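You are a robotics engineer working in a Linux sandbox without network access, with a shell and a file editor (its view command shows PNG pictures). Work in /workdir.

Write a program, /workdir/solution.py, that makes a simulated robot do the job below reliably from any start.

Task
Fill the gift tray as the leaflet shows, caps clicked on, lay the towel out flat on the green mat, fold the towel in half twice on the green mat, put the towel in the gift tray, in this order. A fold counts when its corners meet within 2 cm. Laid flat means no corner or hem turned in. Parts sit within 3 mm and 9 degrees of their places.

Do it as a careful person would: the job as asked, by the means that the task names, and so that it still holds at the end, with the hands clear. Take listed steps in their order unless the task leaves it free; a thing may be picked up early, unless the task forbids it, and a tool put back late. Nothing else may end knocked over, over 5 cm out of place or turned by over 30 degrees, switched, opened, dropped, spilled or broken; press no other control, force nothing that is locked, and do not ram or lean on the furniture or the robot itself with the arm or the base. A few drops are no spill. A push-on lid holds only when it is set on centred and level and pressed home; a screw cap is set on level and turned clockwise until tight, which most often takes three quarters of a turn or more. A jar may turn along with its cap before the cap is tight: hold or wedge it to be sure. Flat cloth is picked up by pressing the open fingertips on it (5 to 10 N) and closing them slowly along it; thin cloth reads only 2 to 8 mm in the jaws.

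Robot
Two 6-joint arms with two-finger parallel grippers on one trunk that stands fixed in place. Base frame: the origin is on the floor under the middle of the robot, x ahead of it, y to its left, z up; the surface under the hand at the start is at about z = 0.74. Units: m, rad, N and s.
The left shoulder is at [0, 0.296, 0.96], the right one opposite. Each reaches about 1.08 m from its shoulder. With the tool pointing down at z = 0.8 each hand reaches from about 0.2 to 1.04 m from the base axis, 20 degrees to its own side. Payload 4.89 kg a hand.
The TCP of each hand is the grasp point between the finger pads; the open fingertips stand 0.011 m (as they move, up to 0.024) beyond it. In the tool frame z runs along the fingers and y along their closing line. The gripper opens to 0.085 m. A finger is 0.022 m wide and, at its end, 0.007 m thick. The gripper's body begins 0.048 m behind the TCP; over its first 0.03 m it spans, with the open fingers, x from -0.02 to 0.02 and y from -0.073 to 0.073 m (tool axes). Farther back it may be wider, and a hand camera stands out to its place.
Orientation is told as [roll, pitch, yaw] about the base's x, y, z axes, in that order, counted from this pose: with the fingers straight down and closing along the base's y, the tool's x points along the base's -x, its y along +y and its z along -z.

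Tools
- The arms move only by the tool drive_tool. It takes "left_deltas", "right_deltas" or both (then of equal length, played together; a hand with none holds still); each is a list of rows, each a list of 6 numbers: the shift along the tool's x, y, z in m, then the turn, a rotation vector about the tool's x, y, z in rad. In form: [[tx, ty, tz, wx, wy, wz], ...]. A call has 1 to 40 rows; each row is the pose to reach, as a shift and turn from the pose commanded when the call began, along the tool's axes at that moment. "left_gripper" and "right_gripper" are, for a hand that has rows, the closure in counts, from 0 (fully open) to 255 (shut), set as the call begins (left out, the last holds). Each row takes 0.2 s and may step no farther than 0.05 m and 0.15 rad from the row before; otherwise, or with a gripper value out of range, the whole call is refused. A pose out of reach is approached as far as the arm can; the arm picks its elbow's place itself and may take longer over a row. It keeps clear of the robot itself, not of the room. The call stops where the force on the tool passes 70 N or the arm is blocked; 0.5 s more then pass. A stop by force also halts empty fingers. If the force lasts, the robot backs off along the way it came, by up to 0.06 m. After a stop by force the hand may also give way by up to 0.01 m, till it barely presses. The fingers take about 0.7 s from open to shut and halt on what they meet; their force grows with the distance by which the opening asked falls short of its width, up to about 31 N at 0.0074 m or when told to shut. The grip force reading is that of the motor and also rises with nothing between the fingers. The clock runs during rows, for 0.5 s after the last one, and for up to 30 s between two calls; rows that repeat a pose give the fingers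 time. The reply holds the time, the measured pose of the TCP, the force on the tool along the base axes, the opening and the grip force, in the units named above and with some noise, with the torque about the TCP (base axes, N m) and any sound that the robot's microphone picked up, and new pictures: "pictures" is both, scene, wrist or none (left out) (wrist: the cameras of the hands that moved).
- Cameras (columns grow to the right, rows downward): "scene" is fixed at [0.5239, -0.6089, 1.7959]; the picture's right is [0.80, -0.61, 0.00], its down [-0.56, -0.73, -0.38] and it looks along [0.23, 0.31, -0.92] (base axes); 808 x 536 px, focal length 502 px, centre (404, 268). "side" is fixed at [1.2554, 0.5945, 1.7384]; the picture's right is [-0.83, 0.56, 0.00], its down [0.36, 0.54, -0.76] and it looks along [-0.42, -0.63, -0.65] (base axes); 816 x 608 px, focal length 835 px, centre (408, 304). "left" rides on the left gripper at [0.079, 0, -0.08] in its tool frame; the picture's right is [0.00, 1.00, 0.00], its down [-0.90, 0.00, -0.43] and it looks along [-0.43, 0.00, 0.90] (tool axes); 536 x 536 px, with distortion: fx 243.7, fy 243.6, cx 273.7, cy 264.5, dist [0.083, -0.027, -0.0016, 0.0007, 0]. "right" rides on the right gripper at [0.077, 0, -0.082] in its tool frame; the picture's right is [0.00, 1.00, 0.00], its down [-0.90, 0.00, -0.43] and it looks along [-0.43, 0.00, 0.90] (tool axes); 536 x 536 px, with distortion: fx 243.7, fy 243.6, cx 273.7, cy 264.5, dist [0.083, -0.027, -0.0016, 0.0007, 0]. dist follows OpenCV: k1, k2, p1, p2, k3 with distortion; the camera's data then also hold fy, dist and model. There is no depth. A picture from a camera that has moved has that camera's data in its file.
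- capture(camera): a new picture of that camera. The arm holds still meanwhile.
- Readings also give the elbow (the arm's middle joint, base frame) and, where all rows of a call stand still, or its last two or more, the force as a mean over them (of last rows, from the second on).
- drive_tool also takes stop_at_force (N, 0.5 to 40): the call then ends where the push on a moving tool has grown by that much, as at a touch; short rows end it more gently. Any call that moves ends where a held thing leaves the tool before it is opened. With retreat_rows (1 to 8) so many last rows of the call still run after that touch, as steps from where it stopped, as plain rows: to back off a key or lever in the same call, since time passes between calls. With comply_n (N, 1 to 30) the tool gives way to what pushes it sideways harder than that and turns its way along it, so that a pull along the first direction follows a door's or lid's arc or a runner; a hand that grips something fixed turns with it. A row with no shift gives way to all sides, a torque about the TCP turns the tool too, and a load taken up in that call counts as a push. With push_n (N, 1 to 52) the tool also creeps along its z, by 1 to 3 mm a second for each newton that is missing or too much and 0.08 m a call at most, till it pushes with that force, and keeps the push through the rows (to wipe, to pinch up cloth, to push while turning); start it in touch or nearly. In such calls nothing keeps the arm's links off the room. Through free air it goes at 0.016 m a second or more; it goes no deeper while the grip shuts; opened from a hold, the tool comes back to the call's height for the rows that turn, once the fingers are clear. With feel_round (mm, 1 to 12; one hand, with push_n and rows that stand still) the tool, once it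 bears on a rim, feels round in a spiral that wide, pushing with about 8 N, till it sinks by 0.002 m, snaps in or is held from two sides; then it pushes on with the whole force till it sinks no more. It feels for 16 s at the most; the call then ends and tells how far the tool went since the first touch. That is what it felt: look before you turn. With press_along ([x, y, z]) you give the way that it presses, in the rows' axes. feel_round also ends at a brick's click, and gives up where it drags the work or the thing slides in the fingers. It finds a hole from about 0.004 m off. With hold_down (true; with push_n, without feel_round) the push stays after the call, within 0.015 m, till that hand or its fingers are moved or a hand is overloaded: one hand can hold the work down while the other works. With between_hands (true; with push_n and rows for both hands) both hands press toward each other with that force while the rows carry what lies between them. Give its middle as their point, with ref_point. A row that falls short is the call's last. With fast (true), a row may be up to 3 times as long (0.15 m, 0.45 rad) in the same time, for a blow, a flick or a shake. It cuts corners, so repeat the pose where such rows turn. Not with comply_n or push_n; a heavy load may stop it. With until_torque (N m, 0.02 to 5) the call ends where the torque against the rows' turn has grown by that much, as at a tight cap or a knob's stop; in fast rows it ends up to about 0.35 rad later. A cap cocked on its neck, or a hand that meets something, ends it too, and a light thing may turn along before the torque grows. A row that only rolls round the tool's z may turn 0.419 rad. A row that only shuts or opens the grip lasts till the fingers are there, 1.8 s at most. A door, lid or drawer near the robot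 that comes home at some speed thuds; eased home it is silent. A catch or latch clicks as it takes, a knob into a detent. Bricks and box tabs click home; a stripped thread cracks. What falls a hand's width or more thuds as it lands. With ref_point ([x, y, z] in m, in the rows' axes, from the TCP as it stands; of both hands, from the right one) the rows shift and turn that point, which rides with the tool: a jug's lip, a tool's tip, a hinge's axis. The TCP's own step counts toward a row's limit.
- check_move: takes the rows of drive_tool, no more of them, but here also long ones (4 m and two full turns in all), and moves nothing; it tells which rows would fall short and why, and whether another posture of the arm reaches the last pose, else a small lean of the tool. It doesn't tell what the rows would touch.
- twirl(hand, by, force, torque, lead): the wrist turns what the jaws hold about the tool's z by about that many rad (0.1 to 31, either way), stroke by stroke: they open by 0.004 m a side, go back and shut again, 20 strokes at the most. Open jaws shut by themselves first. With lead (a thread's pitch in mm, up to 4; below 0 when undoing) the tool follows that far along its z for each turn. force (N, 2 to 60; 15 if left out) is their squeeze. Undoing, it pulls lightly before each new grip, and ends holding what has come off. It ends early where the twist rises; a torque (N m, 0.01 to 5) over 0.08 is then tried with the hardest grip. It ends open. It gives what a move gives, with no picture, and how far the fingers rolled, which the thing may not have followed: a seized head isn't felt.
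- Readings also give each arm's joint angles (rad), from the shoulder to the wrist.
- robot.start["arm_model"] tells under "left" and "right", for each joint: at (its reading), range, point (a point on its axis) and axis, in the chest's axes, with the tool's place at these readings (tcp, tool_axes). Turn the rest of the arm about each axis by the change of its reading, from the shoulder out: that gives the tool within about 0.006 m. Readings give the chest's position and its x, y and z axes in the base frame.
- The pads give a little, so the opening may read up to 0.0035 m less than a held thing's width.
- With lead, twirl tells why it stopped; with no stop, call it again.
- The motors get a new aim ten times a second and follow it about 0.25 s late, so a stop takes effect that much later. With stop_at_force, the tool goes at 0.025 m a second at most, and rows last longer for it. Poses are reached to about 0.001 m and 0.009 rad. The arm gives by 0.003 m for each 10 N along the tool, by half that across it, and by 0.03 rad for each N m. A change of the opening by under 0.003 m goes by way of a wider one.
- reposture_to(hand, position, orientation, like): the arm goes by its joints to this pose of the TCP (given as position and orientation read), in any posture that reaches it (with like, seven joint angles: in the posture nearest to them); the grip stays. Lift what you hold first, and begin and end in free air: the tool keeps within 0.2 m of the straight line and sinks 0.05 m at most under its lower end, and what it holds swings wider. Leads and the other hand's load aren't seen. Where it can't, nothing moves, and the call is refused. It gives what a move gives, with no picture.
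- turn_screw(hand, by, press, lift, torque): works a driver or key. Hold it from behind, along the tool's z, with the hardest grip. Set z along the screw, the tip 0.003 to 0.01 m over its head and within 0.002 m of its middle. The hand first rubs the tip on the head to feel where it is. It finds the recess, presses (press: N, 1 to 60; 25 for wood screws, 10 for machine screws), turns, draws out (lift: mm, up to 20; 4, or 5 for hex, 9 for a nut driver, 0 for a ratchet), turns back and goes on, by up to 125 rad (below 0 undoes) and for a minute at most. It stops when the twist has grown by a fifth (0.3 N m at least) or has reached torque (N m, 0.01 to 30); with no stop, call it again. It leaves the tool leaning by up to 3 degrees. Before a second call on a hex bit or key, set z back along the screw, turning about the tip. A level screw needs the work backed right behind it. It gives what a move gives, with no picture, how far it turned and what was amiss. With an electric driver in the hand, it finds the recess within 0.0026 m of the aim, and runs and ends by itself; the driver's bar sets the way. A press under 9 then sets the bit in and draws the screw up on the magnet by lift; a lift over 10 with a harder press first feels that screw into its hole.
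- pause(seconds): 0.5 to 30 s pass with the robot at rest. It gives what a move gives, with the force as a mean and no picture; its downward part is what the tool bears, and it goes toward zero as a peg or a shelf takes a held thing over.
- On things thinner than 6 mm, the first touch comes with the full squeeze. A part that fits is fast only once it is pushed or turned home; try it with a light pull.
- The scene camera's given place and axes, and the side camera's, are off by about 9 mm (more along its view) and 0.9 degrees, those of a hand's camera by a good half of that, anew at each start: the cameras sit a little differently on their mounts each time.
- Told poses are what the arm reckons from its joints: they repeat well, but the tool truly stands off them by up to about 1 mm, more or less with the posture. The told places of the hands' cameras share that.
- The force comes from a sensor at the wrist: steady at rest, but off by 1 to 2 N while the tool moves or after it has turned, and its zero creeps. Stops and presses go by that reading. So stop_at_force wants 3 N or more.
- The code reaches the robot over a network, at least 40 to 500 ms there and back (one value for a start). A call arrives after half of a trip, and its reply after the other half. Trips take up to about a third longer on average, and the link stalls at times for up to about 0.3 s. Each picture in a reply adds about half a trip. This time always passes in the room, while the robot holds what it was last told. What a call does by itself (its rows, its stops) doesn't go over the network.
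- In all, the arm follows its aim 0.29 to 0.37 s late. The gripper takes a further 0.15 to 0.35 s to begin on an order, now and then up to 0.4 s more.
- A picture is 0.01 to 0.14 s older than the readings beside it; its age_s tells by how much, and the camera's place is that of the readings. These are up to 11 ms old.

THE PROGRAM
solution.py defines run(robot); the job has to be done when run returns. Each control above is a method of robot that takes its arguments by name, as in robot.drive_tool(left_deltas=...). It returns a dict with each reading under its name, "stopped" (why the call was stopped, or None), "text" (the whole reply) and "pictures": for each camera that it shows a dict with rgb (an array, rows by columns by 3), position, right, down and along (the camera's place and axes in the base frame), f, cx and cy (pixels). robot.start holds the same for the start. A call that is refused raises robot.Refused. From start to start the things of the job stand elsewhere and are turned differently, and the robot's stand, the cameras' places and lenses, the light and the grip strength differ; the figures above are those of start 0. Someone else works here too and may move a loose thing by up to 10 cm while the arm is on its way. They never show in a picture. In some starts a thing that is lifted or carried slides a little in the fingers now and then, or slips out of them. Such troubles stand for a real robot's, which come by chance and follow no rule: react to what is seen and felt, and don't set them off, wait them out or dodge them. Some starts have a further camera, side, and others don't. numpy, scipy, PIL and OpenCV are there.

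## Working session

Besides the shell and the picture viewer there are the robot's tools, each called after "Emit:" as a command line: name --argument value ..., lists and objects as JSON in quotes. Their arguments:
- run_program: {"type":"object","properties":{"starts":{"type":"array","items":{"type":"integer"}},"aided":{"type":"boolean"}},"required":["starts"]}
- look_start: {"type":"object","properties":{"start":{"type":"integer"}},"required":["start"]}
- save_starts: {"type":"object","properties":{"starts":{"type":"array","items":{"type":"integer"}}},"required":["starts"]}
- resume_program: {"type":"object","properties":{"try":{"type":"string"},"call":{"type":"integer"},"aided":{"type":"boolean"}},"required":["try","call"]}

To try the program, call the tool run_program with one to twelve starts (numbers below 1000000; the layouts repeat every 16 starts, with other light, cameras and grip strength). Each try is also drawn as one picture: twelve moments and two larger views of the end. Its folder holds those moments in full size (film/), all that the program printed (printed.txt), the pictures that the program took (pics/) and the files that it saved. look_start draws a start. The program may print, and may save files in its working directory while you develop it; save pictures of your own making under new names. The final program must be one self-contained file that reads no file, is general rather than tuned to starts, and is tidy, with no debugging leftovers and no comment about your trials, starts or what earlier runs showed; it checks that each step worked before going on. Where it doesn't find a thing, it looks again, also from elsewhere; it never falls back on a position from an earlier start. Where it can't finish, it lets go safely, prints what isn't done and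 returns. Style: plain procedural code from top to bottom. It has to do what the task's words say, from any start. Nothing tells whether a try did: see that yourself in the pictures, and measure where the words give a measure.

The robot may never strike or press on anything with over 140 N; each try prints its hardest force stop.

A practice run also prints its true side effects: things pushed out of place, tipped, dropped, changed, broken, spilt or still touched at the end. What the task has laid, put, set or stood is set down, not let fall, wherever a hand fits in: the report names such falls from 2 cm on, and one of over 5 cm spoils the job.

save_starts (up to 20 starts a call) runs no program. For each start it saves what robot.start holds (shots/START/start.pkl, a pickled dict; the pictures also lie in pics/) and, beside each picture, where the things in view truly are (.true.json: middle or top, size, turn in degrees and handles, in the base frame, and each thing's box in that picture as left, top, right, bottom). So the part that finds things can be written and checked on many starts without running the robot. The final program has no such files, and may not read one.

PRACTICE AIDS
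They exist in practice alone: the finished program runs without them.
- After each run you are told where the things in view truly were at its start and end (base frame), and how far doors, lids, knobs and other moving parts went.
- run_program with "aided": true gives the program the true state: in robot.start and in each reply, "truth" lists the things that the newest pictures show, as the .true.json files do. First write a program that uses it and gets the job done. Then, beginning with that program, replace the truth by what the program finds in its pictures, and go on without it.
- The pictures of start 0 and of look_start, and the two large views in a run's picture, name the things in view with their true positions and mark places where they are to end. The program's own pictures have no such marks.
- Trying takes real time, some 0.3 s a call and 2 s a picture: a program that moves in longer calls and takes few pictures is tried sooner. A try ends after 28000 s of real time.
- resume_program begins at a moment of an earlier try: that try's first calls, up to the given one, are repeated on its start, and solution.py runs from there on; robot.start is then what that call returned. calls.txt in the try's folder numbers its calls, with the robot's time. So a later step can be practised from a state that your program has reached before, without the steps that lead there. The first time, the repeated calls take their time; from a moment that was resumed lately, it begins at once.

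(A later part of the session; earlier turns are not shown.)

```bash
cd /workdir && cat src/towel.py
```

```text
# ---------------------------------------------------------------- seeing the towel

TOWEL_SIZE = np.array([0.275, 0.41])
CLOTH_TOP = TABLE + 0.003
STRIP_SIZE = np.array([0.139, 0.425])
FOLDED_SIZE = np.array([0.147, 0.207])
LAYER = 0.006
PINCH_INSET = 0.035
PINCH_WIDTH = 0.065
SINGLE_LAYER = 0.0082
ATTEMPTS = 4
ROUNDS = 1


class Slipped(Exception):
    """A hand does not hold what it should."""


def other(hand):
    return "right" if hand == "left" else "left"


def towel_outline(view, z):
    """The towel's outline seen from above, one point every millimetre, or None."""
    grid = plan_grid(on_mat(0, -0.03), 0.28, 0.48, z, 0.001)
    red, blue = colour_ratios(view["rgb"], 0.8)
    purple = sample(np.where(free_pixels(view) > 0, blue + 0.3 * red, -1).astype(np.float32), project(view, grid))
    patch = largest_patch(cv2.morphologyEx(np.uint8(purple > 0.12), cv2.MORPH_OPEN, np.ones((3, 3))))
    if patch.sum() < 5000:
        return None
    border = max(cv2.findContours(np.uint8(patch), cv2.RETR_EXTERNAL, cv2.CHAIN_APPROX_NONE)[0], key=len)[:, 0]
    points = ndimage.gaussian_filter1d(grid[border[:, 1], border[:, 0]], 1.0, axis=0, mode="wrap")
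    if area(points) < 0:
        points = points[::-1]
    length = np.r_[0, np.cumsum(np.linalg.norm(np.diff(points, axis=0), axis=1))]
    return np.column_stack([np.interp(np.arange(0, length[-1], 0.001), length, points[:, k]) for k in range(3)])


def area(points):
    following = np.roll(points, -1, axis=0)
    return float(np.sum(points[:, 0] * following[:, 1] - points[:, 1] * following[:, 0]) / 2)


def shade_of(view):
    return np.log(cv2.GaussianBlur(view["rgb"].astype(np.float32), (0, 0), 0.7).sum(axis=2) + 10)


def outline_tips(points, view):
    """The pointed places of an outline, the likeliest corners of the towel first."""
    shade = shade_of(view)
    inside = np.stack(np.meshgrid(*[np.linspace(0.006, 0.036, 10)] * 2), axis=-1)
    ahead, behind = np.roll(points, -25, axis=0) - points, np.roll(points, 25, axis=0) - points
    angles = np.arctan2(np.cross(ahead, behind)[:, 2], np.sum(ahead * behind, axis=1)) % (2 * math.pi)
    tips = []
    for i in np.flatnonzero((angles == ndimage.minimum_filter1d(angles, 41, mode="wrap")) & (angles < 2.4)):
        legs, bend = [], 0.0
        for way in (1, -1):
            leg = points[(i + way * np.arange(5, 36)) % len(points)]
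            legs.append(unit(leg[-1] - leg[0]))
            bend += np.abs(np.cross(leg - leg[0], legs[-1])[:, 2]).max()
        angle = math.acos(np.clip(legs[0] @ legs[1], -1, 1))
        creases = sample(shade, project(view, points[i] + inside @ legs)).std()
        tips.append({"point": points[i], "legs": legs, "inward": bearing(legs[0] + legs[1]), "angle": angle,
                     "doubt": abs(angle - math.pi / 2) + 100 * bend + 3 * creases})
    return sorted(tips, key=lambda tip: tip["doubt"])


def see_towel(hand, target, distance=0.42, layers=1):
    """Outline and tips of the towel, and the view from above that shows them; looks again where it finds none."""
    for place, height in ((target, distance), (on_mat(0, 0), 0.48), (on_mat(-0.03, -0.25), 0.45)):
        view = look_from(hand, *viewpoint(hand, place, height, 0.0), grip=0)
        points = towel_outline(view, target[2] + layers * LAYER / 2)
        keep("towel", (view, dev_towel(), state["mat"][0], points))
        if points is not None:
            return points, outline_tips(points, view), view
    raise GiveUp("the towel is nowhere to be seen")


def dents(points):
    """How far each point of an outline lies inside of its convex hull."""
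    planes = spatial.ConvexHull(points[:, :2]).equations
    return -(points[:, :2] @ planes[:, :2].T + planes[:, 2]).max(axis=1)


def left_flap_on_top(points, view):
    """For a towel doubled along its diagonal: the edge of the upper flap runs on beyond the notch between the flaps."""
    notch = np.argmax(dents(points) * (points[:, 0] < on_mat(0.03, 0)[0]))
    length, side = np.meshgrid(np.linspace(0.015, 0.09, 26), np.linspace(-0.005, 0.005, 11))
    shade, strength = shade_of(view), []
    for way in (-1, 1):
        along = bearing(points[notch] - points[(notch + 35 * way) % len(points)])
        strips = [placed(upright(points[notch], along + angle), np.dstack([length, side, 0 * side]))
                  for angle in np.linspace(-0.2, 0.2, 17)]
        profiles = np.array([sample(shade, project(view, strip)).mean(axis=1) for strip in strips])
        strength.append(np.abs(profiles[:, 2:] - profiles[:, :-2]).max())
    return strength[0] > strength[1]


def find_table_edge(hand, rim, outward):
    """A point on the table's edge, sought outward from a point on the rim of the mat."""
    view = look_from(hand, *viewpoint(hand, rim + outward * 0.08, 0.33, 0.0), grip=0)
    steps = np.arange(0.005, 0.22, 0.0005)
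    grid = np.array([rim + np.cross(UP, outward) * side + np.outer(steps, outward) for side in np.arange(-0.06, 0.06, 0.005)])
    profile = np.median(sample(shade_of(view), project(view, grid)), axis=0)
    jumps = np.abs(profile[4:] - profile[:-4])
    return rim + outward * steps[2:-2][np.argmax(np.minimum(jumps, 0.25) + 0.01 * jumps - 0.5 * steps[2:-2])]


def fitted_rectangle(points):
    """Corners of the smallest rectangle round an outline: far left, near left, near right, far right."""
    middle, sides, angle = cv2.minAreaRect(points[:, :2].astype(np.float32))
    corners = rectangle(vec(*middle, CLOTH_TOP), sides[0] / 2, sides[1] / 2, math.radians(angle))
    return np.roll(corners, -np.argmax((corners - corners.mean(axis=0)) @ heading(state["mat"][1] + math.pi / 4)), axis=0)


def side_lengths(points):
    corners = fitted_rectangle(points)
    return np.sort([norm(corners[0] - corners[1]), norm(corners[1] - corners[2])])


def is_neat(points, size):
    """Whether the outline is a rectangle of this size; layers that miss each other make it larger or ragged."""
    sides = side_lengths(points)
    print("   neat?", sides.round(4), round(area(points) / sides.prod(), 3))
    return np.abs(sides - size).max() < 0.011 and area(points) > 0.915 * sides.prod()


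def rolled_corners(points):
    """The corners, as numbered by fitted_rectangle, beside which the hems are drawn in."""
    depth = dents(points)
    return [k for k, corner in enumerate(fitted_rectangle(points))
            if depth[np.linalg.norm(points - corner, axis=1) < 0.07].max(initial=0) > 0.009]


def lies_flat(points):
    sides = side_lengths(points)
    gaps = [np.linalg.norm(points - corner, axis=1).min() for corner in fitted_rectangle(points)]
    print("   flat?", sides.round(4), np.round(gaps, 4), round(area(points) / TOWEL_SIZE.prod(), 3))
    return (max(gaps) < 0.014 and (sides > TOWEL_SIZE - 0.003).all() and area(points) > 0.985 * TOWEL_SIZE.prod()
            and not rolled_corners(points))


# ---------------------------------------------------------------- handling cloth

def fingertip_pose(tip, axes, width=0.0):
    return tip - axes[:, 2] * tip_length(width), axes


def pinch_axes(hand, point, inward, later=()):
    """Tool axes for a pinch whose ridge runs along inward, such that the wrist can follow the later directions."""
    options = []
    for flip in (0.0, math.pi):
        arm = arm_posture(hand, point, hand_axes())[0]
        roll = wrap(inward + flip - arm)
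        if any(abs(roll + wrap(angle - inward)) > 2.85 for angle in later):
            continue
        for lean in np.arange(-0.6, 0.41, 0.05):
            axes = hand_axes(inward + flip, lean)
            if all(in_reach(hand, *fingertip_pose(at_height(point, z), axes)) for z in (TABLE, TABLE + 0.06)):
                options.append((abs(lean) + 0.05 * flip + 0.02 * abs(roll), flip, axes))
    return min(options, key=lambda option: option[0])[1:] if options else None


def pinch(hand, point, inward, later=(), width=PINCH_WIDTH, force=7):
    """Press the open fingertips on the cloth and close them; the hand stays down on the table."""
    found = pinch_axes(hand, point, inward, later)
    if found is None:
        raise Slipped("out of reach")
    state["flip"][hand], axes = found
    travel({hand: [fingertip_pose(point + UP * z, axes, width) for z in (0.072, 0.015)]}, grips={hand: counts(width)})
    move(hand, *fingertip_pose(at_height(point, TABLE - 0.005), axes, width), step=0.004, stop_at_force=5)
    set_grip(hand, 255, rows=4, push_n=force)
    show("pinched", hand)
    shift(hand, UP * 0.004)


def holding(hand, tip, inward, tilt=0.0):
    """The pose in which a hand holds its pinch at tip with the ridge along inward; tilt points the fingers ahead."""
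    axes = turn([0.0, -tilt, 0.0]) @ hand_axes(inward + state["flip"][hand])
    return fingertip_pose(tip, stretched_to(hand, tip - axes[:, 2] * 0.024, axes))


def carry_cloth(paths, step=0.025, rest=0):
    """Move pinches through waypoints (tip, inward) and make sure that the cloth has come along."""
    reply = travel({hand: [holding(hand, *goal) for goal in path] for hand, path in paths.items()}, step=step, rest=rest)
    show("carried"); dev_towel()
    if reply["stopped"] or min(opening(hand) for hand in paths) < 0.0015:
        raise Slipped("the towel left the fingers")


def let_go(hands, width=0.05):
    drive({hand: [aim(hand)] * 4 for hand in hands}, {hand: counts(width) for hand in hands})
    clear = {hand: aim(hand)[0] - aim(hand)[1][:, 2] * 0.07 for hand in hands}
    travel({hand: [(clear[hand], stretched_to(hand, clear[hand], aim(hand)[1]))] for hand in hands}, step=0.02)


def fingertip(hand):
    point, axes = aim(hand)
    return point + axes[:, 2] * tip_length(0.0)


def both_hands(path, half, inward, **options):
    """Carry two pinches side by side through places (x on the mat, height)."""
    carry_cloth({hand: [(on_mat(x, side * half, TABLE + z), inward[hand]) for x, z in path]
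                 for hand, side in zip(HANDS, (1, -1))}, **options)


def facing(way):
    """The directions of the two ridges when the cloth trails the hands, or hangs between them (way 0)."""
    return {hand: state["mat"][1] + math.atan2(-side, -way) for hand, side in zip(HANDS, (1, -1))}


def pinch_corner(hand, tip, later=()):
    pinch(hand, tip["point"] + heading(tip["inward"]) * PINCH_INSET, tip["inward"], later)


def lift_corner(hand, tip, later=()):
    pinch_corner(hand, tip, later)
    carry_cloth({hand: [(at_height(fingertip(hand), TABLE + 0.04), tip["inward"])]}, step=0.01)


def pull_taut(x, inward):
    """Hang the towel from both hands and draw them apart till it is taut; returns half of the span that is not."""
    half = min(norm(fingertip("left") - fingertip("right")) / 2 - 0.005, 0.15)
    both_hands([(x, 0.31)], half, inward, rest=3)
    reply = travel({hand: [holding(hand, on_mat(x, side * 0.21, TABLE + 0.31), inward[hand])]
                    for hand, side in zip(HANDS, (1, -1))}, step=0.005, stop_at_force=3)
    half = norm(fingertip("left") - fingertip("right")) / 2
    show("taut %.3f" % (2 * half)); dev_towel()
    if not reply["stopped"]:
        raise Slipped("the towel does not come taut")
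    return half - 0.009


def draw_toward_robot():
    """Stretch the edge that the hands hold and draw the towel out by it."""
    half = pull_taut(0.0, facing(-1))
    if half < 0.14:
        raise Slipped("the hands do not hold a long edge")
    both_hands([(0.15, 0.29)], half, facing(-1), rest=4)
    both_hands([(0.1, 0.23), (-0.1, 0.06), (-0.17, 0.03), (-0.2, 0.012)], half, facing(-1))
    let_go(HANDS)


def put_down():
    """Lay whatever hangs from the hands on the mat, and let go."""
    holders = [hand for hand in HANDS if 0.0015 < opening(hand) < 0.02 and fingertip(hand)[2] > TABLE + 0.06]
    let_go([hand for hand in HANDS if hand not in holders[:1]])
    for hand in holders[:1]:
        park(other(hand))
        side, axes = (1 if hand == "left" else -1), aim(hand)[1]
        points = [on_mat(-0.02, -0.08 * side, TABLE + 0.47), on_mat(-0.02, 0.17 * side, TABLE + 0.06)]
        travel({hand: [(point, stretched_to(hand, point, axes)) for point in points]}, step=0.025)
        let_go([hand])


def drag_out(tip):
    """Hang the towel from the left hand and draw it over the mat, so that its lowest corner trails flat."""
    back = state["mat"][1] - math.pi / 2
    carry_cloth({"left": [(at_height(fingertip("left"), TABLE + 0.04), tip["inward"])]}, step=0.01)
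    carry_cloth({"left": [(on_mat(-0.05, 0.0, TABLE + 0.36), tip["inward"]), (on_mat(-0.05, 0.0, TABLE + 0.5), tip["inward"]),
                          (on_mat(-0.05, -0.02, TABLE + 0.5), back), (on_mat(-0.05, -0.18, TABLE + 0.5), back)]}, step=0.035, rest=4)
    end = on_mat(-0.04, 0.32, TABLE + 0.03)
    carry_cloth({"left": [(on_mat(-0.04, -0.13, TABLE + 0.44), back), (on_mat(-0.04, 0.12, TABLE + 0.25), back), (end, back)]})
    trailing = max(see_towel("right", on_mat(-0.02, -0.03), 0.36)[1], key=lambda t: norm(t["point"] - end))
    return trailing, norm(trailing["point"] - end)


def take_diagonal(tips):
    """Find a corner with the left hand and drag the towel out by it; returns the opposite corner and its distance."""
    for _ in range(4):
        park("right")
        tips = [t for t in tips if pinch_axes("left", t["point"] + heading(t["inward"]) * PINCH_INSET, t["inward"])][:3]
        if not tips:
            break
        for tip in tips:
            pinch_corner("left", tip)
            if 0.0015 < opening("left") < SINGLE_LAYER or tip is tips[-1]:
                break
            let_go(["left"])
        corner, length = drag_out(tip)
        print("   trailing", corner["point"].round(3), round(length, 3), round(corner["angle"], 2), round(corner["doubt"], 2))
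        if length > norm(TOWEL_SIZE) - PINCH_INSET - 0.03:
            return corner, length
        let_go(["left"])
        tips = [corner]
    raise Slipped("no corner was caught")


def open_out(tips):
    """Lay the towel doubled along a diagonal, which bares the other two corners, and take it by a long edge."""
    for _ in range(2):
        corner, length = take_diagonal(tips)
        lift_corner("right", corner, later=[facing(0)["right"]])
        half = min(length - PINCH_INSET + 0.015, 0.43) / 2
        both_hands([(-0.1, 0.27), (-0.27, 0.27)], half, facing(0), rest=3)
        both_hands([(-0.27, 0.13), (-0.17, 0.07), (0.02, 0.045), (0.11, 0.012)], half, facing(0))
        let_go(["left"])
        points, tips, view = see_towel("left", on_mat(-0.03, 0.05), 0.32)
        left, right = (min(tips, key=lambda t: norm(t["point"] - on_mat(-0.075, y))) for y in (0.1, -0.1))
        print("   W", left_flap_on_top(points, view), (left["point"] - on_mat(0, 0)).round(3), round(left["doubt"], 2))
        if left_flap_on_top(points, view) and norm(left["point"] - on_mat(-0.075, 0.1)) < 0.06:
            lift_corner("left", left, later=[facing(-1)["left"]])
            return draw_toward_robot()
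        let_go(["right"])
        tips = [right]
    raise Slipped("no long edge came free")


def corner_tips(tips):
    """Far left, near left, near right and far right tip."""
    return [max(tips, key=lambda t: t["point"] @ heading(state["mat"][1] + angle)) for angle in np.radians([45, 135, 225, 315])]


def towel_corners(tips):
    return [tip["point"] for tip in corner_tips(tips)]


def press_on(hand, point, axes, width):
    """Set the open fingertips on the cloth."""
    travel({hand: [fingertip_pose(at_height(point, TABLE + z), axes, width) for z in (0.085, 0.035)]}, grips={hand: counts(width)})
    move(hand, *fingertip_pose(at_height(point, TABLE - 0.005), axes, width), step=0.004, stop_at_force=4)


def slide(moves, width, yaw=0.0):
    """Press on the cloth and slide it; moves gives each hand the place where it begins and where it ends."""
    paths = {}
    for hand, (start, end) in moves.items():
        axes = next(axes for axes in (hand_axes(state["mat"][1] + yaw, lean) for lean in np.arange(0.0, 0.9, 0.05))
                    if all(in_reach(hand, *fingertip_pose(at_height(p, TABLE + 0.05), axes)) for p in (start, end)))
        press_on(hand, start, axes, width)
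        paths[hand] = [(aim(hand)[0] + at_height(end - start, 0), axes)]
    travel(paths, step=0.01, push_n=5)
    show("slid")
    let_go(moves, width)


def slide_onto_mat(tips):
    """Slide the towel by its two far corners to the middle of the mat, which draws it smooth."""
    corners = towel_corners(tips)
    along = unit(corners[0] - corners[3])
    half = norm(corners[0] - corners[3]) / 2 - 0.028
    slide({hand: (corner - along * side * 0.032 + np.cross(UP, along) * 0.02, on_mat(0.105, side * half))
           for hand, corner, side in (("left", corners[0], 1), ("right", corners[3], -1))}, 0.035)


def spread_corner(points, k):
    """Press on both sides of a corner that is rolled up and open the fingers, which draws it flat."""
    hand, corners = HANDS[k // 2], fitted_rectangle(points)
    inward = unit(unit(corners[k - 1] - corners[k]) + unit(corners[k - 3] - corners[k]))
    point = corners[k] + inward * 0.058
    found = pinch_axes(hand, point, bearing(inward))
    if found:
        park(other(hand))
        press_on(hand, point, found[1], 0.028)
        set_grip(hand, counts(0.028), rows=3, push_n=10)
        set_grip(hand, counts(0.065), rows=6, push_n=8)
        show("spread", hand)
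        let_go([hand], 0.065)


def lay_flat():
    """Open the towel out on the mat, anew until it lies flat; returns its tips."""
    again = False
    for attempt in range(ATTEMPTS):
        park("left")
        points, tips, view = see_towel("right", on_mat(0, 0))
        for _ in range(2):
            if area(points) > 0.95 * TOWEL_SIZE.prod() and rolled_corners(points):
                spread_corner(points, rolled_corners(points)[0])
                park("left")
                points, tips, view = see_towel("right", on_mat(0, 0))
        if lies_flat(points):
            return tips
        try:
            left, right = corner_tips(tips)[1:3]
            again = not again and area(points) > 0.7 * TOWEL_SIZE.prod() and norm(left["point"] - right["point"]) > 0.4
            print("ATTEMPT", attempt, "again" if again else "open")
            if again:
                for hand, tip in (("right", right), ("left", left)):
                    lift_corner(hand, tip, later=[facing(-1)[hand]])
                draw_toward_robot()
            else:
                open_out(tips)
            park("left")
            points, tips, view = see_towel("right", on_mat(-0.05, 0))
            if area(points) > 0.6 * TOWEL_SIZE.prod():
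                slide_onto_mat(tips)
        except Slipped as trouble:
            print("SLIP", trouble)
            put_down()
    raise GiveUp("the towel does not lie flat")


# ---------------------------------------------------------------- folding, with the cloth held flat between the fingers

OVERHANG = 0.027
SHEAR = 0.005
LEAD = 0.003
EDGE_GAP = 0.004


def flat_grip(hand, tip, way, lean):
    """The pose of a hand whose fingers lie above and below the cloth; lean turns them from straight down toward way."""
    axes = turn(np.cross(way, UP) * lean) @ hand_axes(bearing(way) + (math.pi / 2 if hand == "left" else -math.pi / 2))
    return fingertip_pose(tip, stretched_to(hand, tip - axes[:, 2] * 0.024, axes, 0.01))


def flattest_lean(hand, tip, way):
    """How near to level the wrist lets the fingers come behind this place at the table's edge."""
    return next(lean for lean in np.arange(1.3, 0.0, -0.025)
                if wrist_bend(hand, *flat_grip(hand, tip - way * 0.033 - UP * 0.008, way, lean)) < 4.74)


def grip_overhang(places, way, layers):
    """Slip a finger under cloth that stands out over the table's edge, scoop it up and close; returns tips and leans."""
    width = 0.05 + layers * LAYER
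    leans = {hand: flattest_lean(hand, place, way) for hand, place in places.items()}

    def tip(hand, x, z):
        ahead, up = math.sin(leans[hand]), math.cos(leans[hand])
        closing = (way * up + UP * ahead) * width / 2 + (way * ahead - UP * up) * (tip_length(0.0) - tip_length(width))
        return at_height(places[hand], TABLE + z) + way * x + closing

    def through(path):
        return {hand: [flat_grip(hand, tip(hand, x, z), way, leans[hand]) for x, z in path] for hand in places}

    low = -0.034 + 0.002 * layers
    travel(through([(-0.045, 0.13), (-0.045, low)]), grips={hand: counts(width) for hand in places})
    show("before %s" % leans)
    travel(through([(-EDGE_GAP, low), (-EDGE_GAP, 0.003)]), step=0.005, stop_at_force=5)
    show("scooped"); dev_towel()
    drive({hand: [aim(hand)] * 5 for hand in places}, {hand: 255 for hand in places})
    show("gripped"); dev_towel()
    for hand in places: keep("peek", (slim(look(hand)), dev_towel(), None))
    if min(opening(hand) for hand in places) < 0.0018 * layers:
        raise Slipped("the towel is not in the fingers")
    return {hand: fingertip(hand) for hand in places}, leans


def fold_over(corners, edge, way, layers):
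    """Fold the cloth that stands out over an edge; corners gives each hand the point that it takes and where that is to go."""
    depths = {hand: (edge - corner) @ way for hand, (corner, _) in corners.items()}
    tips, leans = grip_overhang({hand: corners[hand][0] + way * depths[hand] for hand in corners}, way, layers)
    ends = {hand: at_height(corners[hand][1] - way * depths[hand], TABLE + 1.5 * layers * LAYER + 0.012) for hand in corners}

    def arch(hand, share):
        leg = ends[hand] - tips[hand]
        return flat_grip(hand, tips[hand] + leg * share + UP * 0.455 * norm(leg) * math.sin(math.pi * share), way,
                         np.interp(share, [0.0, 0.55, 1.0], [leans[hand], 0.0, -0.4]))

    reply = travel({hand: [arch(hand, share) for share in np.linspace(0.1, 1.0, 10)] for hand in tips}, step=0.015, rest=2)
    show("folded")
    for hand in tips: keep("peek", (slim(look(hand)), dev_towel(), None))
    if reply["stopped"] or min(opening(hand) for hand in tips) < 0.0015:
        raise Slipped("the towel left the fingers")
    drive({hand: [aim(hand)] * 4 for hand in tips}, {hand: counts(0.03) for hand in tips})
    travel({hand: [flat_grip(hand, ends[hand] + way * x + UP * z, way, -0.4) for x, z in ((0.03, 0.006), (0.05, 0.02), (0.05, 0.08))]
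            for hand in tips}, step=0.012)
    park("left")


def fold_lengthwise(tips, edge):
    """Draw the near hem over the table's near edge and lay it on the far hem; returns the tips of the strip."""
    way, along = heading(state["mat"][1]), heading(state["mat"][1] + math.pi / 2)
    moves = {}
    for hand, corner, side in zip(HANDS, towel_corners(tips)[1:3], (1, -1)):
        start = corner + way * (OVERHANG + 0.022) - along * side * 0.035
        moves[hand] = start, start + way * ((edge - corner) @ way - OVERHANG) + along * side * 0.002
    slide(moves, 0.035)
    park("left")
    _, tips, view = see_towel("right", on_mat(-0.11, 0))
    far_left, near_left, near_right, far_right = towel_corners(tips)
    near_left, near_right = on_plane(view, project(view, [near_left, near_right]), TABLE - 0.007)
    fold_over({"left": (near_left - along * 0.025, far_left - along * (0.025 + SHEAR / 2)),
               "right": (near_right + along * 0.025, far_right + along * (0.025 - SHEAR / 2))}, edge, way, 1)
    points, tips, _ = see_towel("right", on_mat(-0.03, 0), layers=2)
    show("FOLD1")
    if not is_neat(points, STRIP_SIZE):
        raise Slipped("the corners of the first fold do not meet")
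    return tips


def fold_across(tips, edge):
    """Draw the left end of the strip over the table's left edge and lay it on the right end; returns the outline."""
    way = heading(state["mat"][1] - math.pi / 2)
    end = np.mean(towel_corners(tips)[:2], axis=0)
    start = end + way * (OVERHANG + 0.03)
    park("right")
    slide({"left": (start, start + way * ((edge - end) @ way - OVERHANG - SHEAR))}, 0.08, -math.pi / 2)
    far_left, near_left, near_right, far_right = towel_corners(see_towel("left", on_mat(-0.03, 0.2), layers=2)[1])
    fold_over({"left": (far_left + unit(near_left - far_left) * 0.05,
                        far_right + unit(near_right - far_right) * 0.05 + way * LEAD)}, edge, way, 2)
    points = see_towel("right", on_mat(-0.03, 0.1), 0.33, layers=4)[0]
    show("FOLD2")
    if not is_neat(points, FOLDED_SIZE):
        raise Slipped("the corners of the second fold do not meet")
    return points


def turn_to_table_edge(points, edge):
    """Press on the folded towel and turn it so that its open end stands out over the table's near edge."""
    corners = fitted_rectangle(points)
    length, way = norm(corners[3] - corners[0]), heading(state["mat"][1])
    press_on("right", corners.mean(axis=0), hand_axes(bearing(corners[3] - corners[0]) + math.pi / 2), 0.085)
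    end = at_height(edge + way * (length / 2 - OVERHANG - SHEAR), aim("right")[0][2])
    turned = hand_axes(state["mat"][1] - math.pi / 2)
    travel({"right": [(end + way * 0.06, turned), (end, turned)]}, step=0.008, turn_step=0.08, push_n=6, rest=2)
    show("turned", "right")
    shift("right", UP * 0.06, step=0.02)
    return see_towel("right", edge + way * 0.06, 0.33, layers=4)[0]


def put_in_tray(points, edge, goal):
    """Take the folded towel by its open end and lay it in the tray; level fingers keep its layers from shifting."""
    corners = fitted_rectangle(turn_to_table_edge(points, edge))
    show("EDGE")
    way, along = heading(state["mat"][1]), heading(state["mat"][1] + math.pi / 2)
    end = (corners[1] + corners[2]) / 2 - along * 0.018
    depth = (edge - end) @ way
    tip = grip_overhang({"right": end + way * depth}, way, 4)[0]["right"]
    hanging = norm(corners[0] - corners[1]) - depth + EDGE_GAP

    def through(origin, path):
        return {"right": [flat_grip("right", origin + way * x + UP * z, way, 1.2) for x, z in path]}

    travel(through(tip, [(0.01, 0.03), (0.05, 0.12), (0.12, 0.23)]), step=0.02)
    show("lifted", "right"); dev_towel()
    if opening("right") < 0.007:
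        raise Slipped("a layer fell out of the fingers")
    middle = goal - along * 0.018
    reply = travel(through(middle, [(0.065, hanging + 0.06)]), step=0.02, rest=5)
    if reply["stopped"] or opening("right") < 0.007:
        raise Slipped("the towel left the fingers")
    travel(through(middle, [(0.07, hanging - 0.01), (0.04, hanging - 0.05), (-0.03, 0.085), (-0.07, 0.058)]), step=0.012, rest=2)
    show("laid", "right"); dev_towel()
    set_grip("right", counts(0.03), rows=4)
    travel(through(middle, [(-0.11, 0.062), (-0.11, 0.12)]), step=0.012)
    points = see_towel("right", goal, 0.36, layers=4)[0]
    show("TRAY")
    if not is_neat(points, FOLDED_SIZE + vec(0, 0.002)) or np.abs(fitted_rectangle(points).mean(axis=0) - goal)[:2].max() > 0.025:
        raise Slipped("the towel does not lie folded in the tray")


def fetch_to_mat():
    """Bring the towel back from where the left hand cannot take it."""
    park("left")
    points = see_towel("right", on_mat(-0.03, -0.15), 0.48)[0]
    if (points.mean(axis=0) - on_mat(0, 0))[1] < -0.17:
        pinch("right", at_height(points.mean(axis=0), TABLE + 0.04), state["mat"][1] + math.pi / 2)
        carry_cloth({"right": [(at_height(fingertip("right"), TABLE + 0.45), state["mat"][1] + math.pi / 2)]})
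        put_down()


def do_towel(goal):
    """Lay flat, fold twice and put in the tray, anew from the beginning when a step fails."""
    near = find_table_edge("right", on_mat(-MAT_SIZE[0] / 2, -0.02), -heading(state["mat"][1]))
    left = find_table_edge("left", on_mat(0, MAT_SIZE[1] / 2), heading(state["mat"][1] + math.pi / 2))
    print("edges", near - on_mat(0, 0), left - on_mat(0, 0))
    for attempt in range(ROUNDS):
        try:
            if attempt:
                put_down()
                fetch_to_mat()
            tips = lay_flat()
            show("FLAT")
            return put_in_tray(fold_across(fold_lengthwise(tips, near), left), near, goal)
        except Slipped as trouble:
            print("REFOLD", trouble)
    raise GiveUp("the towel does not lie neatly folded in the tray")
```

```bash
cd /workdir && cat src/e3.py ld.py t5.py t9.py sm.py; cat shots/0/pics/*scene*.true.json 2>/dev/null | head -c 3000; ls shots/0 shots/0/*
```

```text
def run(robot):
    begin(robot)
    park('left'); park('right')
    state['mat']=rough_mat(look('scene'))
    snap('scene'); layout()
    calibrate('left'); park('left')
    calibrate('right')
    try:
        do_towel(on_mat(0.01-0.032,-0.355,0.746))
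    except GiveUp as e:
        print('GIVEUP',e)
import sys,glob,pickle,json,time
sys.path.insert(0,'/workdir')
from mont import mont
def load_src(*names):
    import builtins
    g=sys._getframe(1).f_globals
    exec(compile(''.join(open('/workdir/src/'+n+'.py').read() for n in names),'src','exec'),g)
    g.setdefault('keep',lambda *a:None)
def true_things(i):
    T={}
    for j in (i%16,i%16+16):
      for c in ['scene','left','right','side']:
        try:
            for t in json.load(open(f'/workdir/shots/{j}/pics/000_{c}.true.json'))['things']:
                T[t['name']+('_top' if 'top' in t else '')]=t
        except FileNotFoundError: pass
    return T
def start_of(f): return int(f.split('_start')[1].split('/')[0].split('_')[0])
def files(p): return sorted(glob.glob('/workdir/runs/'+p),key=lambda f:(start_of(f),f))
def pk(f): return pickle.load(open(f,'rb'))
def data(tag): return files('01[678]_start*/k*_'+tag+'.pkl')
import os; os.environ['OMP_NUM_THREADS']='1'; os.environ['OPENBLAS_NUM_THREADS']='1'
from vis import *
cv2.setNumThreads(1)
k=int(sys.argv[1]); ims=[]
for f in data('survey')[k::2]:
    vs,mat,mount,T,sc=pk(f); state['mat']=mat
    things={}; t0=time.time(); line=''
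    for n in SHAPES:
        p=search(n,vs,things)
        sc=[round(x[1],2) for x in state['dev_fits']]
        if p is None: line+=f' {n} NONE{sc}'; continue
        things[n]=p
        if LONG[n] not in T: continue
        p0=true_pose(T,n); e=norm(middle_of(n,p)-middle_of(n,p0))*1000
        ey=0 if n in ROUND else math.degrees(wrap(bearing(p[1][:,0])-bearing(p0[1][:,0]),math.pi if n in('card','board') else 2*math.pi))
        et=math.degrees(tilt_of(p))-T[LONG[n]]['tilt']
        bad=e>2.5 or abs(ey)>3 or abs(et)>3
        line+=f' {n} {max(sc)}'+(f'!(e{e:.1f} y{ey:.0f} t{et:.0f} {sc})' if bad else '')
    print(start_of(f),f'{time.time()-t0:.0f}s',line,flush=True)
import os; os.environ['OMP_NUM_THREADS']='1'; os.environ['OPENBLAS_NUM_THREADS']='1'
from vis import *
load_src('grasp')
def desc(tool):
    t,y=tilt_and_yaw('right',*tool); _,sp,roll,_=arm_posture('right',*tool)
    return f"y{math.degrees(y):.0f} l{math.degrees(-math.asin(tool[1][2,0])):.0f} k{math.degrees(math.asin(tool[1][2,1])):.0f} s{sp*1000:.0f}"
if __name__=='__main__':
  for f in data('survey')[int(sys.argv[1])::2]:
    vs,mat,mount,T,sc=pk(f); state['mat']=mat
    fn=f'v/things{start_of(f)%16}.pkl'
    if not os.path.exists(fn):
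        things={}
        for n in THINGS:
            p=search(n,vs,things); things[n]=p if p is not None and norm(middle_of(n,p)-middle_of(n,true_pose(T,n)))<0.01 else true_pose(T,n)
        if tilt_of(things['cap'])>1.4: things['cap']=true_pose(T,'cap')
        pickle.dump(things,open(fn,'wb'))
    state['things']=things=pk(fn); things['leaflet']=find_leaflet(vs,things['tray']); print(relative(things['tray'],things['leaflet'][0]).round(3),end=' ')
    t0=time.time(); line=''
    for n in ['insert','tin','bottle','lid','cap','card','case']:
        pose=things[n]; goal=seat_of(n)
        plan=plan_transfer(n,pose,goal,SEATS[n][2]+0.006)
        line+=f' |{n[:4]} '
        if not plan:
            stop,p1=plan_stopover(n,pose)
            if not p1: line+='FAIL'; things[n]=goal; continue
            line+=f'STOP({p1[0]:.1f} {desc(compose(pose,p1[1]))}) '; pose=stop
            plan=plan_transfer(n,pose,goal,SEATS[n][2]+0.006)
        line+=f'{plan[0]:.1f}'
        things[n]=goal
    print(start_of(f)%16,f'{time.time()-t0:.0f}s',line,flush=True)
import sys,re,glob
from ld import files,start_of
# one line per part: first-touch height, pushes, sounds
for f in files(sys.argv[1]+'_start*/log.txt'):
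    out=f'{start_of(f)}:'
    for l in open(f):
        if l.startswith('====='): out+=' |'+l.split()[1][:4]
        m=re.match(r'\[(down|pushed|felt|pressed) \[?([^\]]*)\]',l)
        if m: out+=' '+m[1][:2]+'%.0f'%(float(m[2].split()[-1])*1000)
        if 'heard' in l: out+='('+re.search(r"heard': '([^']*)",l)[1]+')'
        if 'stopover' in l: out+=' S'
        if 'go_to stopped' in l: out+=' GSTOP'
        if l.startswith('[at ') and 'stop= ' not in l: out+=' ATSTOP'
        if 'Error' in l or 'GiveUp' in l: out+=' '+l.strip()[:60]
        if 'search tray' in l: out+=' survey'
    print(out)
{"time_s": 0.0, "things": [{"name": "cork insert", "centre": [0.847, -0.646, 0.767], "size": [0.181, 0.055, 0.032], "yaw": 107.0, "tilt": 0, "foot_top_z": [0.751, 0.783], "box": [498, 345, 590, 420]}, {"name": "mist bottle", "centre": [0.756, -0.546, 0.791], "size": [0.026, 0.026, 0.08], "yaw": 159.0, "tilt": 0, "foot_top_z": [0.751, 0.831], "box": [470, 358, 487, 377]}, {"name": "balm tin", "centre": [0.651, -0.702, 0.756], "size": [0.034, 0.034, 0.032], "yaw": 46.0, "tilt": 0, "foot_top_z": [0.74, 0.772], "box": [477, 457, 497, 476]}, {"name": "gift case", "centre": [1.01, -0.596, 0.749], "size": [0.035, 0.035, 0.018], "yaw": -92.0, "tilt": 0, "foot_top_z": [0.74, 0.758], "box": [569, 310, 590, 330]}, {"name": "gift card", "centre": [0.654, -0.639, 0.777], "size": [0.003, 0.044, 0.052], "yaw": -176.0, "tilt": 0, "foot_top_z": [0.751, 0.803], "box": [460, 427, 479, 448]}, {"name": "mist cap", "centre": [0.584, -0.561, 0.751], "size": [0.026, 0.026, 0.023], "yaw": -78.0, "tilt": 0, "foot_top_z": [0.74, 0.763], "box": [410, 421, 423, 435]}, {"name": "balm lid", "centre": [0.684, -0.562, 0.757], "size": [0.036, 0.036, 0.012], "yaw": 59.0, "tilt": 0, "foot_top_z": [0.751, 0.763], "box":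 [446, 388, 464, 407]}, {"name": "towel", "centre": [0.761, -0.026, 0.76], "corners": [[0.635, -0.018, 0.743], [0.85, -0.112, 0.75], [0.851, -0.043, 0.768], [0.717, 0.098, 0.748]], "top_z": 0.799, "own_corners": [[0.688, -0.082, 0.77], [0.635, -0.018, 0.743], [0.684, -0.01, 0.757], [0.85, -0.112, 0.75]], "lies_open": 0.28, "box": [295, 165, 391, 241]}, {"name": "green mat", "top": [0.775, -0.04, 0.74], "size": [0.47, 0.35], "yaw": 90.0}, {"name": "gift tray", "top": [0.753, -0.395, 0.746], "size": [0.184, 0.266], "yaw": -90.0}, {"name": "gift tray", "centre": [0.785, -0.395, 0.752], "size": [0.198, 0.345, 0.024], "yaw": -90.0, "tilt": 0, "foot_top_z": [0.74, 0.764], "box": [399, 232, 531, 386]}, {"name": "gift board", "centre": [0.799, -0.595, 0.75], "size": [0.34, 0.15, 0.02], "yaw": -176.0, "tilt": 0, "foot_top_z": [0.74, 0.76], "box": [427, 302, 588, 462]}]}shots/0/start.pkl

shots/0:
pics
start.pkl

shots/0/pics:
000_left.json
000_left.png
000_left.true.json
000_right.json
000_right.png
000_right.true.json
000_scene.json
000_scene.png
000_scene.true.json
000_side.json
000_side.png
000_side.true.json
```

View /workdir/start0/pics/000_scene.png

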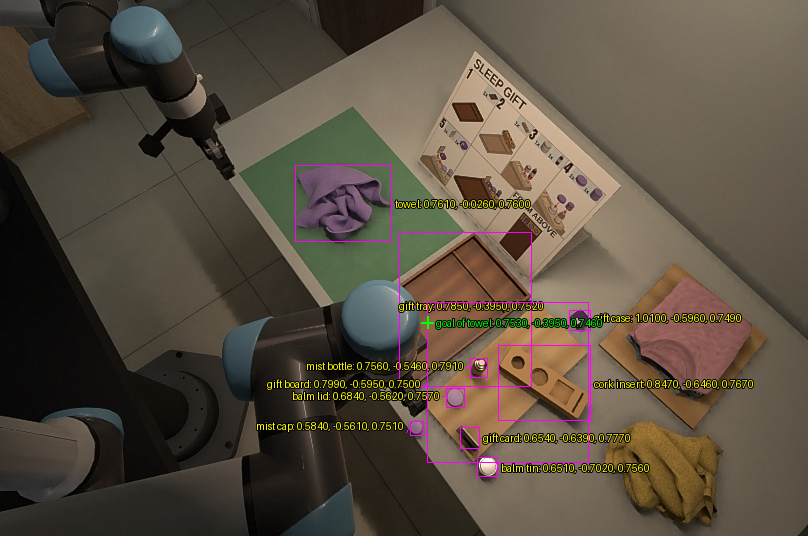

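```bash
cd /workdir && cat vis.py mont.py; python sm.py 020; ls runs/020_start9 runs/020_start9/film | head -80
```

```text
from ld import *
load_src('motion','camera','shapes','find')
LONG={'insert':'cork insert','bottle':'mist bottle','tin':'balm tin','case':'gift case','card':'gift card','cap':'mist cap','lid':'balm lid','tray':'gift tray','board':'gift board'}
def true_pose(T,n):
    t=T[LONG[n]]; c=np.array(t['centre']); yaw=math.radians(t['yaw'])+(math.pi/2 if n=='tray' else 0)
    if n=='board': c[2]=TABLE+BOARD_TOP/2
    R=turn(UP*yaw)
    if t['tilt']>80: R=turn([0,-math.pi/2,0])
    return c-R[:,2]*SHAPES[n]['height']/2,R
def overlay(n,pose,v,others={},half=None,zoom=5,size=300):
    features(v)
    pts,_=visible_edges(n,pose,v,others)
    c=project(v,middle_of(n,pose))
    allp=project(v,placed(pose,np.vstack([s[0] for s in SHAPES[n]['solids']])))
    half=half or np.abs(allp-c).max()*1.25+4
    z=size/2/half
    M=np.array([[z,0,size/2-z*c[0]],[0,z,size/2-z*c[1]]])
    im=cv2.warpAffine(v['rgb'][...,::-1].copy(),M,(size,size),flags=cv2.INTER_CUBIC)
    im=np.clip(im*min(3,220/max(1,np.percentile(im,99))),0,255).astype(np.uint8)
    for p in project(v,pts) if len(pts) else []:
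        q=M@np.r_[p,1]; cv2.circle(im,(int(round(q[0]*16)),int(round(q[1]*16))),12,(0,255,0),-1,cv2.LINE_AA,4)
    return im
import sys, cv2, numpy as np
def mont(files, out, cols=2, scale=1.0, labels=None):
    ims=[cv2.imread(f) if isinstance(f,str) else f for f in files]
    ims=[cv2.resize(i,None,fx=scale,fy=scale,interpolation=cv2.INTER_AREA if scale<1 else cv2.INTER_CUBIC) for i in ims]
    h=max(i.shape[0] for i in ims); w=max(i.shape[1] for i in ims)
    rows=(len(ims)+cols-1)//cols
    M=np.zeros((rows*h,cols*w,3),np.uint8)
    for k,i in enumerate(ims):
        r,c=divmod(k,cols); M[r*h:r*h+i.shape[0],c*w:c*w+i.shape[1]]=i
        if labels: cv2.putText(M,str(labels[k]),(c*w+4,r*h+18),0,0.6,(0,255,255),2)
    cv2.imwrite(out,M)
if __name__=='__main__':
    mont(sys.argv[4:],sys.argv[1],int(sys.argv[2]),float(sys.argv[3]))
0: survey |inse do1 |tin do1 |bott do1 |lid do3 pr-8(snap) |cap do4(snap) pr1 |card do1 |case S do0 do0
1: survey |inse do-6 |tin do-6 |bott do-6 |lid GSTOP do-5 pr-14 |cap do-6 pr-9(snap) |card survey survey survey raise GiveUp("the %s is nowhere to be seen" % name) <run_path>.GiveUp: the card is nowhere to be seen
2: survey |inse do0 |tin do1 |bott do1 |lid do2 pr-9(snap) |cap do-0 pr-2(snap) |card GSTOP do-8 |case S do-1 do2
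4: survey |inse do1 |tin do0 |bott do0 |lid do2 pr-12(snap) |cap do3 pr1(snap) |card do19 pu18 fe1 |case do1
5: survey |inse do0 |tin do-0 |bott do0 |lid do5 pr-9(snap) |cap do2 pr-1(snap) |card do2 |case S do-6 survey S TypeError: 'NoneType' object is not subscriptable
9: survey |inse do0 |tin do3 |bott do1 |lid do2 pr-15(snap) |cap GSTOP do-3 pr-29 |card do19 pu19 fe18 |case do4 pu4 fe4
10: survey |inse S do12 survey do-0 |tin do-0 |bott do21 pu1 |lid do2 pr-12(snap) |cap do2(snap) pr-6 |card do19 pu19 fe1 |case do1
11: survey |inse do12 pu12 fe1 |tin do0 |bott do1 |lid do1 pr-1(snap) |cap survey S TypeError: 'NoneType' object is not subscriptable
13: survey |inse do10 pu-1 |tin do-1 |bott do1 |lid do1(snap) pr-12 |cap do1 pr-2(snap) |card do19 pu19 fe2 |case do0
14: survey |inse do-0 |tin do0 |bott do1 |lid do2 pr1(snap) |cap do0(snap) pr-0 |card do18 pu0 |case do-1
24: survey |inse do-6 |tin do-6 |bott do-5 |lid do-6 pr-22(snap) |cap do0 pr-10(snap) |card GSTOP do-6 |case do-6
31: survey |inse do-0 |tin do10 pu1 |bott do-3 |lid do1 pr-10(snap) |cap do9 pr-0(snap) |card do21 pu3 |case do-1
runs/020_start9:
calls.txt
film
film.png
k001_survey.pkl
k002_base_tray.pkl
k003_locate_insert.pkl
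k004_hand_insert.pkl
k005_hand_insert.pkl
k006_base_insert.pkl
k007_locate_tin.pkl
k008_hand_tin.pkl
k009_hand_tin.pkl
k010_base_insert.pkl
k011_locate_bottle.pkl
k012_hand_bottle.pkl
k013_hand_bottle.pkl
k014_base_tin.pkl
k015_locate_lid.pkl
k016_hand_lid.pkl
k017_hand_lid.pkl
k018_base_bottle.pkl
k019_locate_cap.pkl
k020_lying.pkl
k021_hand_cap.pkl
k022_hand_cap.pkl
k023_base_insert.pkl
k024_locate_card.pkl
k025_hand_card.pkl
k026_hand_card.pkl
k027_base_insert.pkl
k028_locate_case.pkl
k029_hand_case.pkl
k030_hand_case.pkl
k031_end.pkl
log.txt
pics
printed.txt
solution.py

runs/020_start9/film:
00_0s.png
01_19s.png
02_46s.png
03_71s.png
04_100s.png
05_124s.png
06_163s.png
07_196s.png
08_253s.png
09_303s.png
10_385s.png
11_441s.png
```

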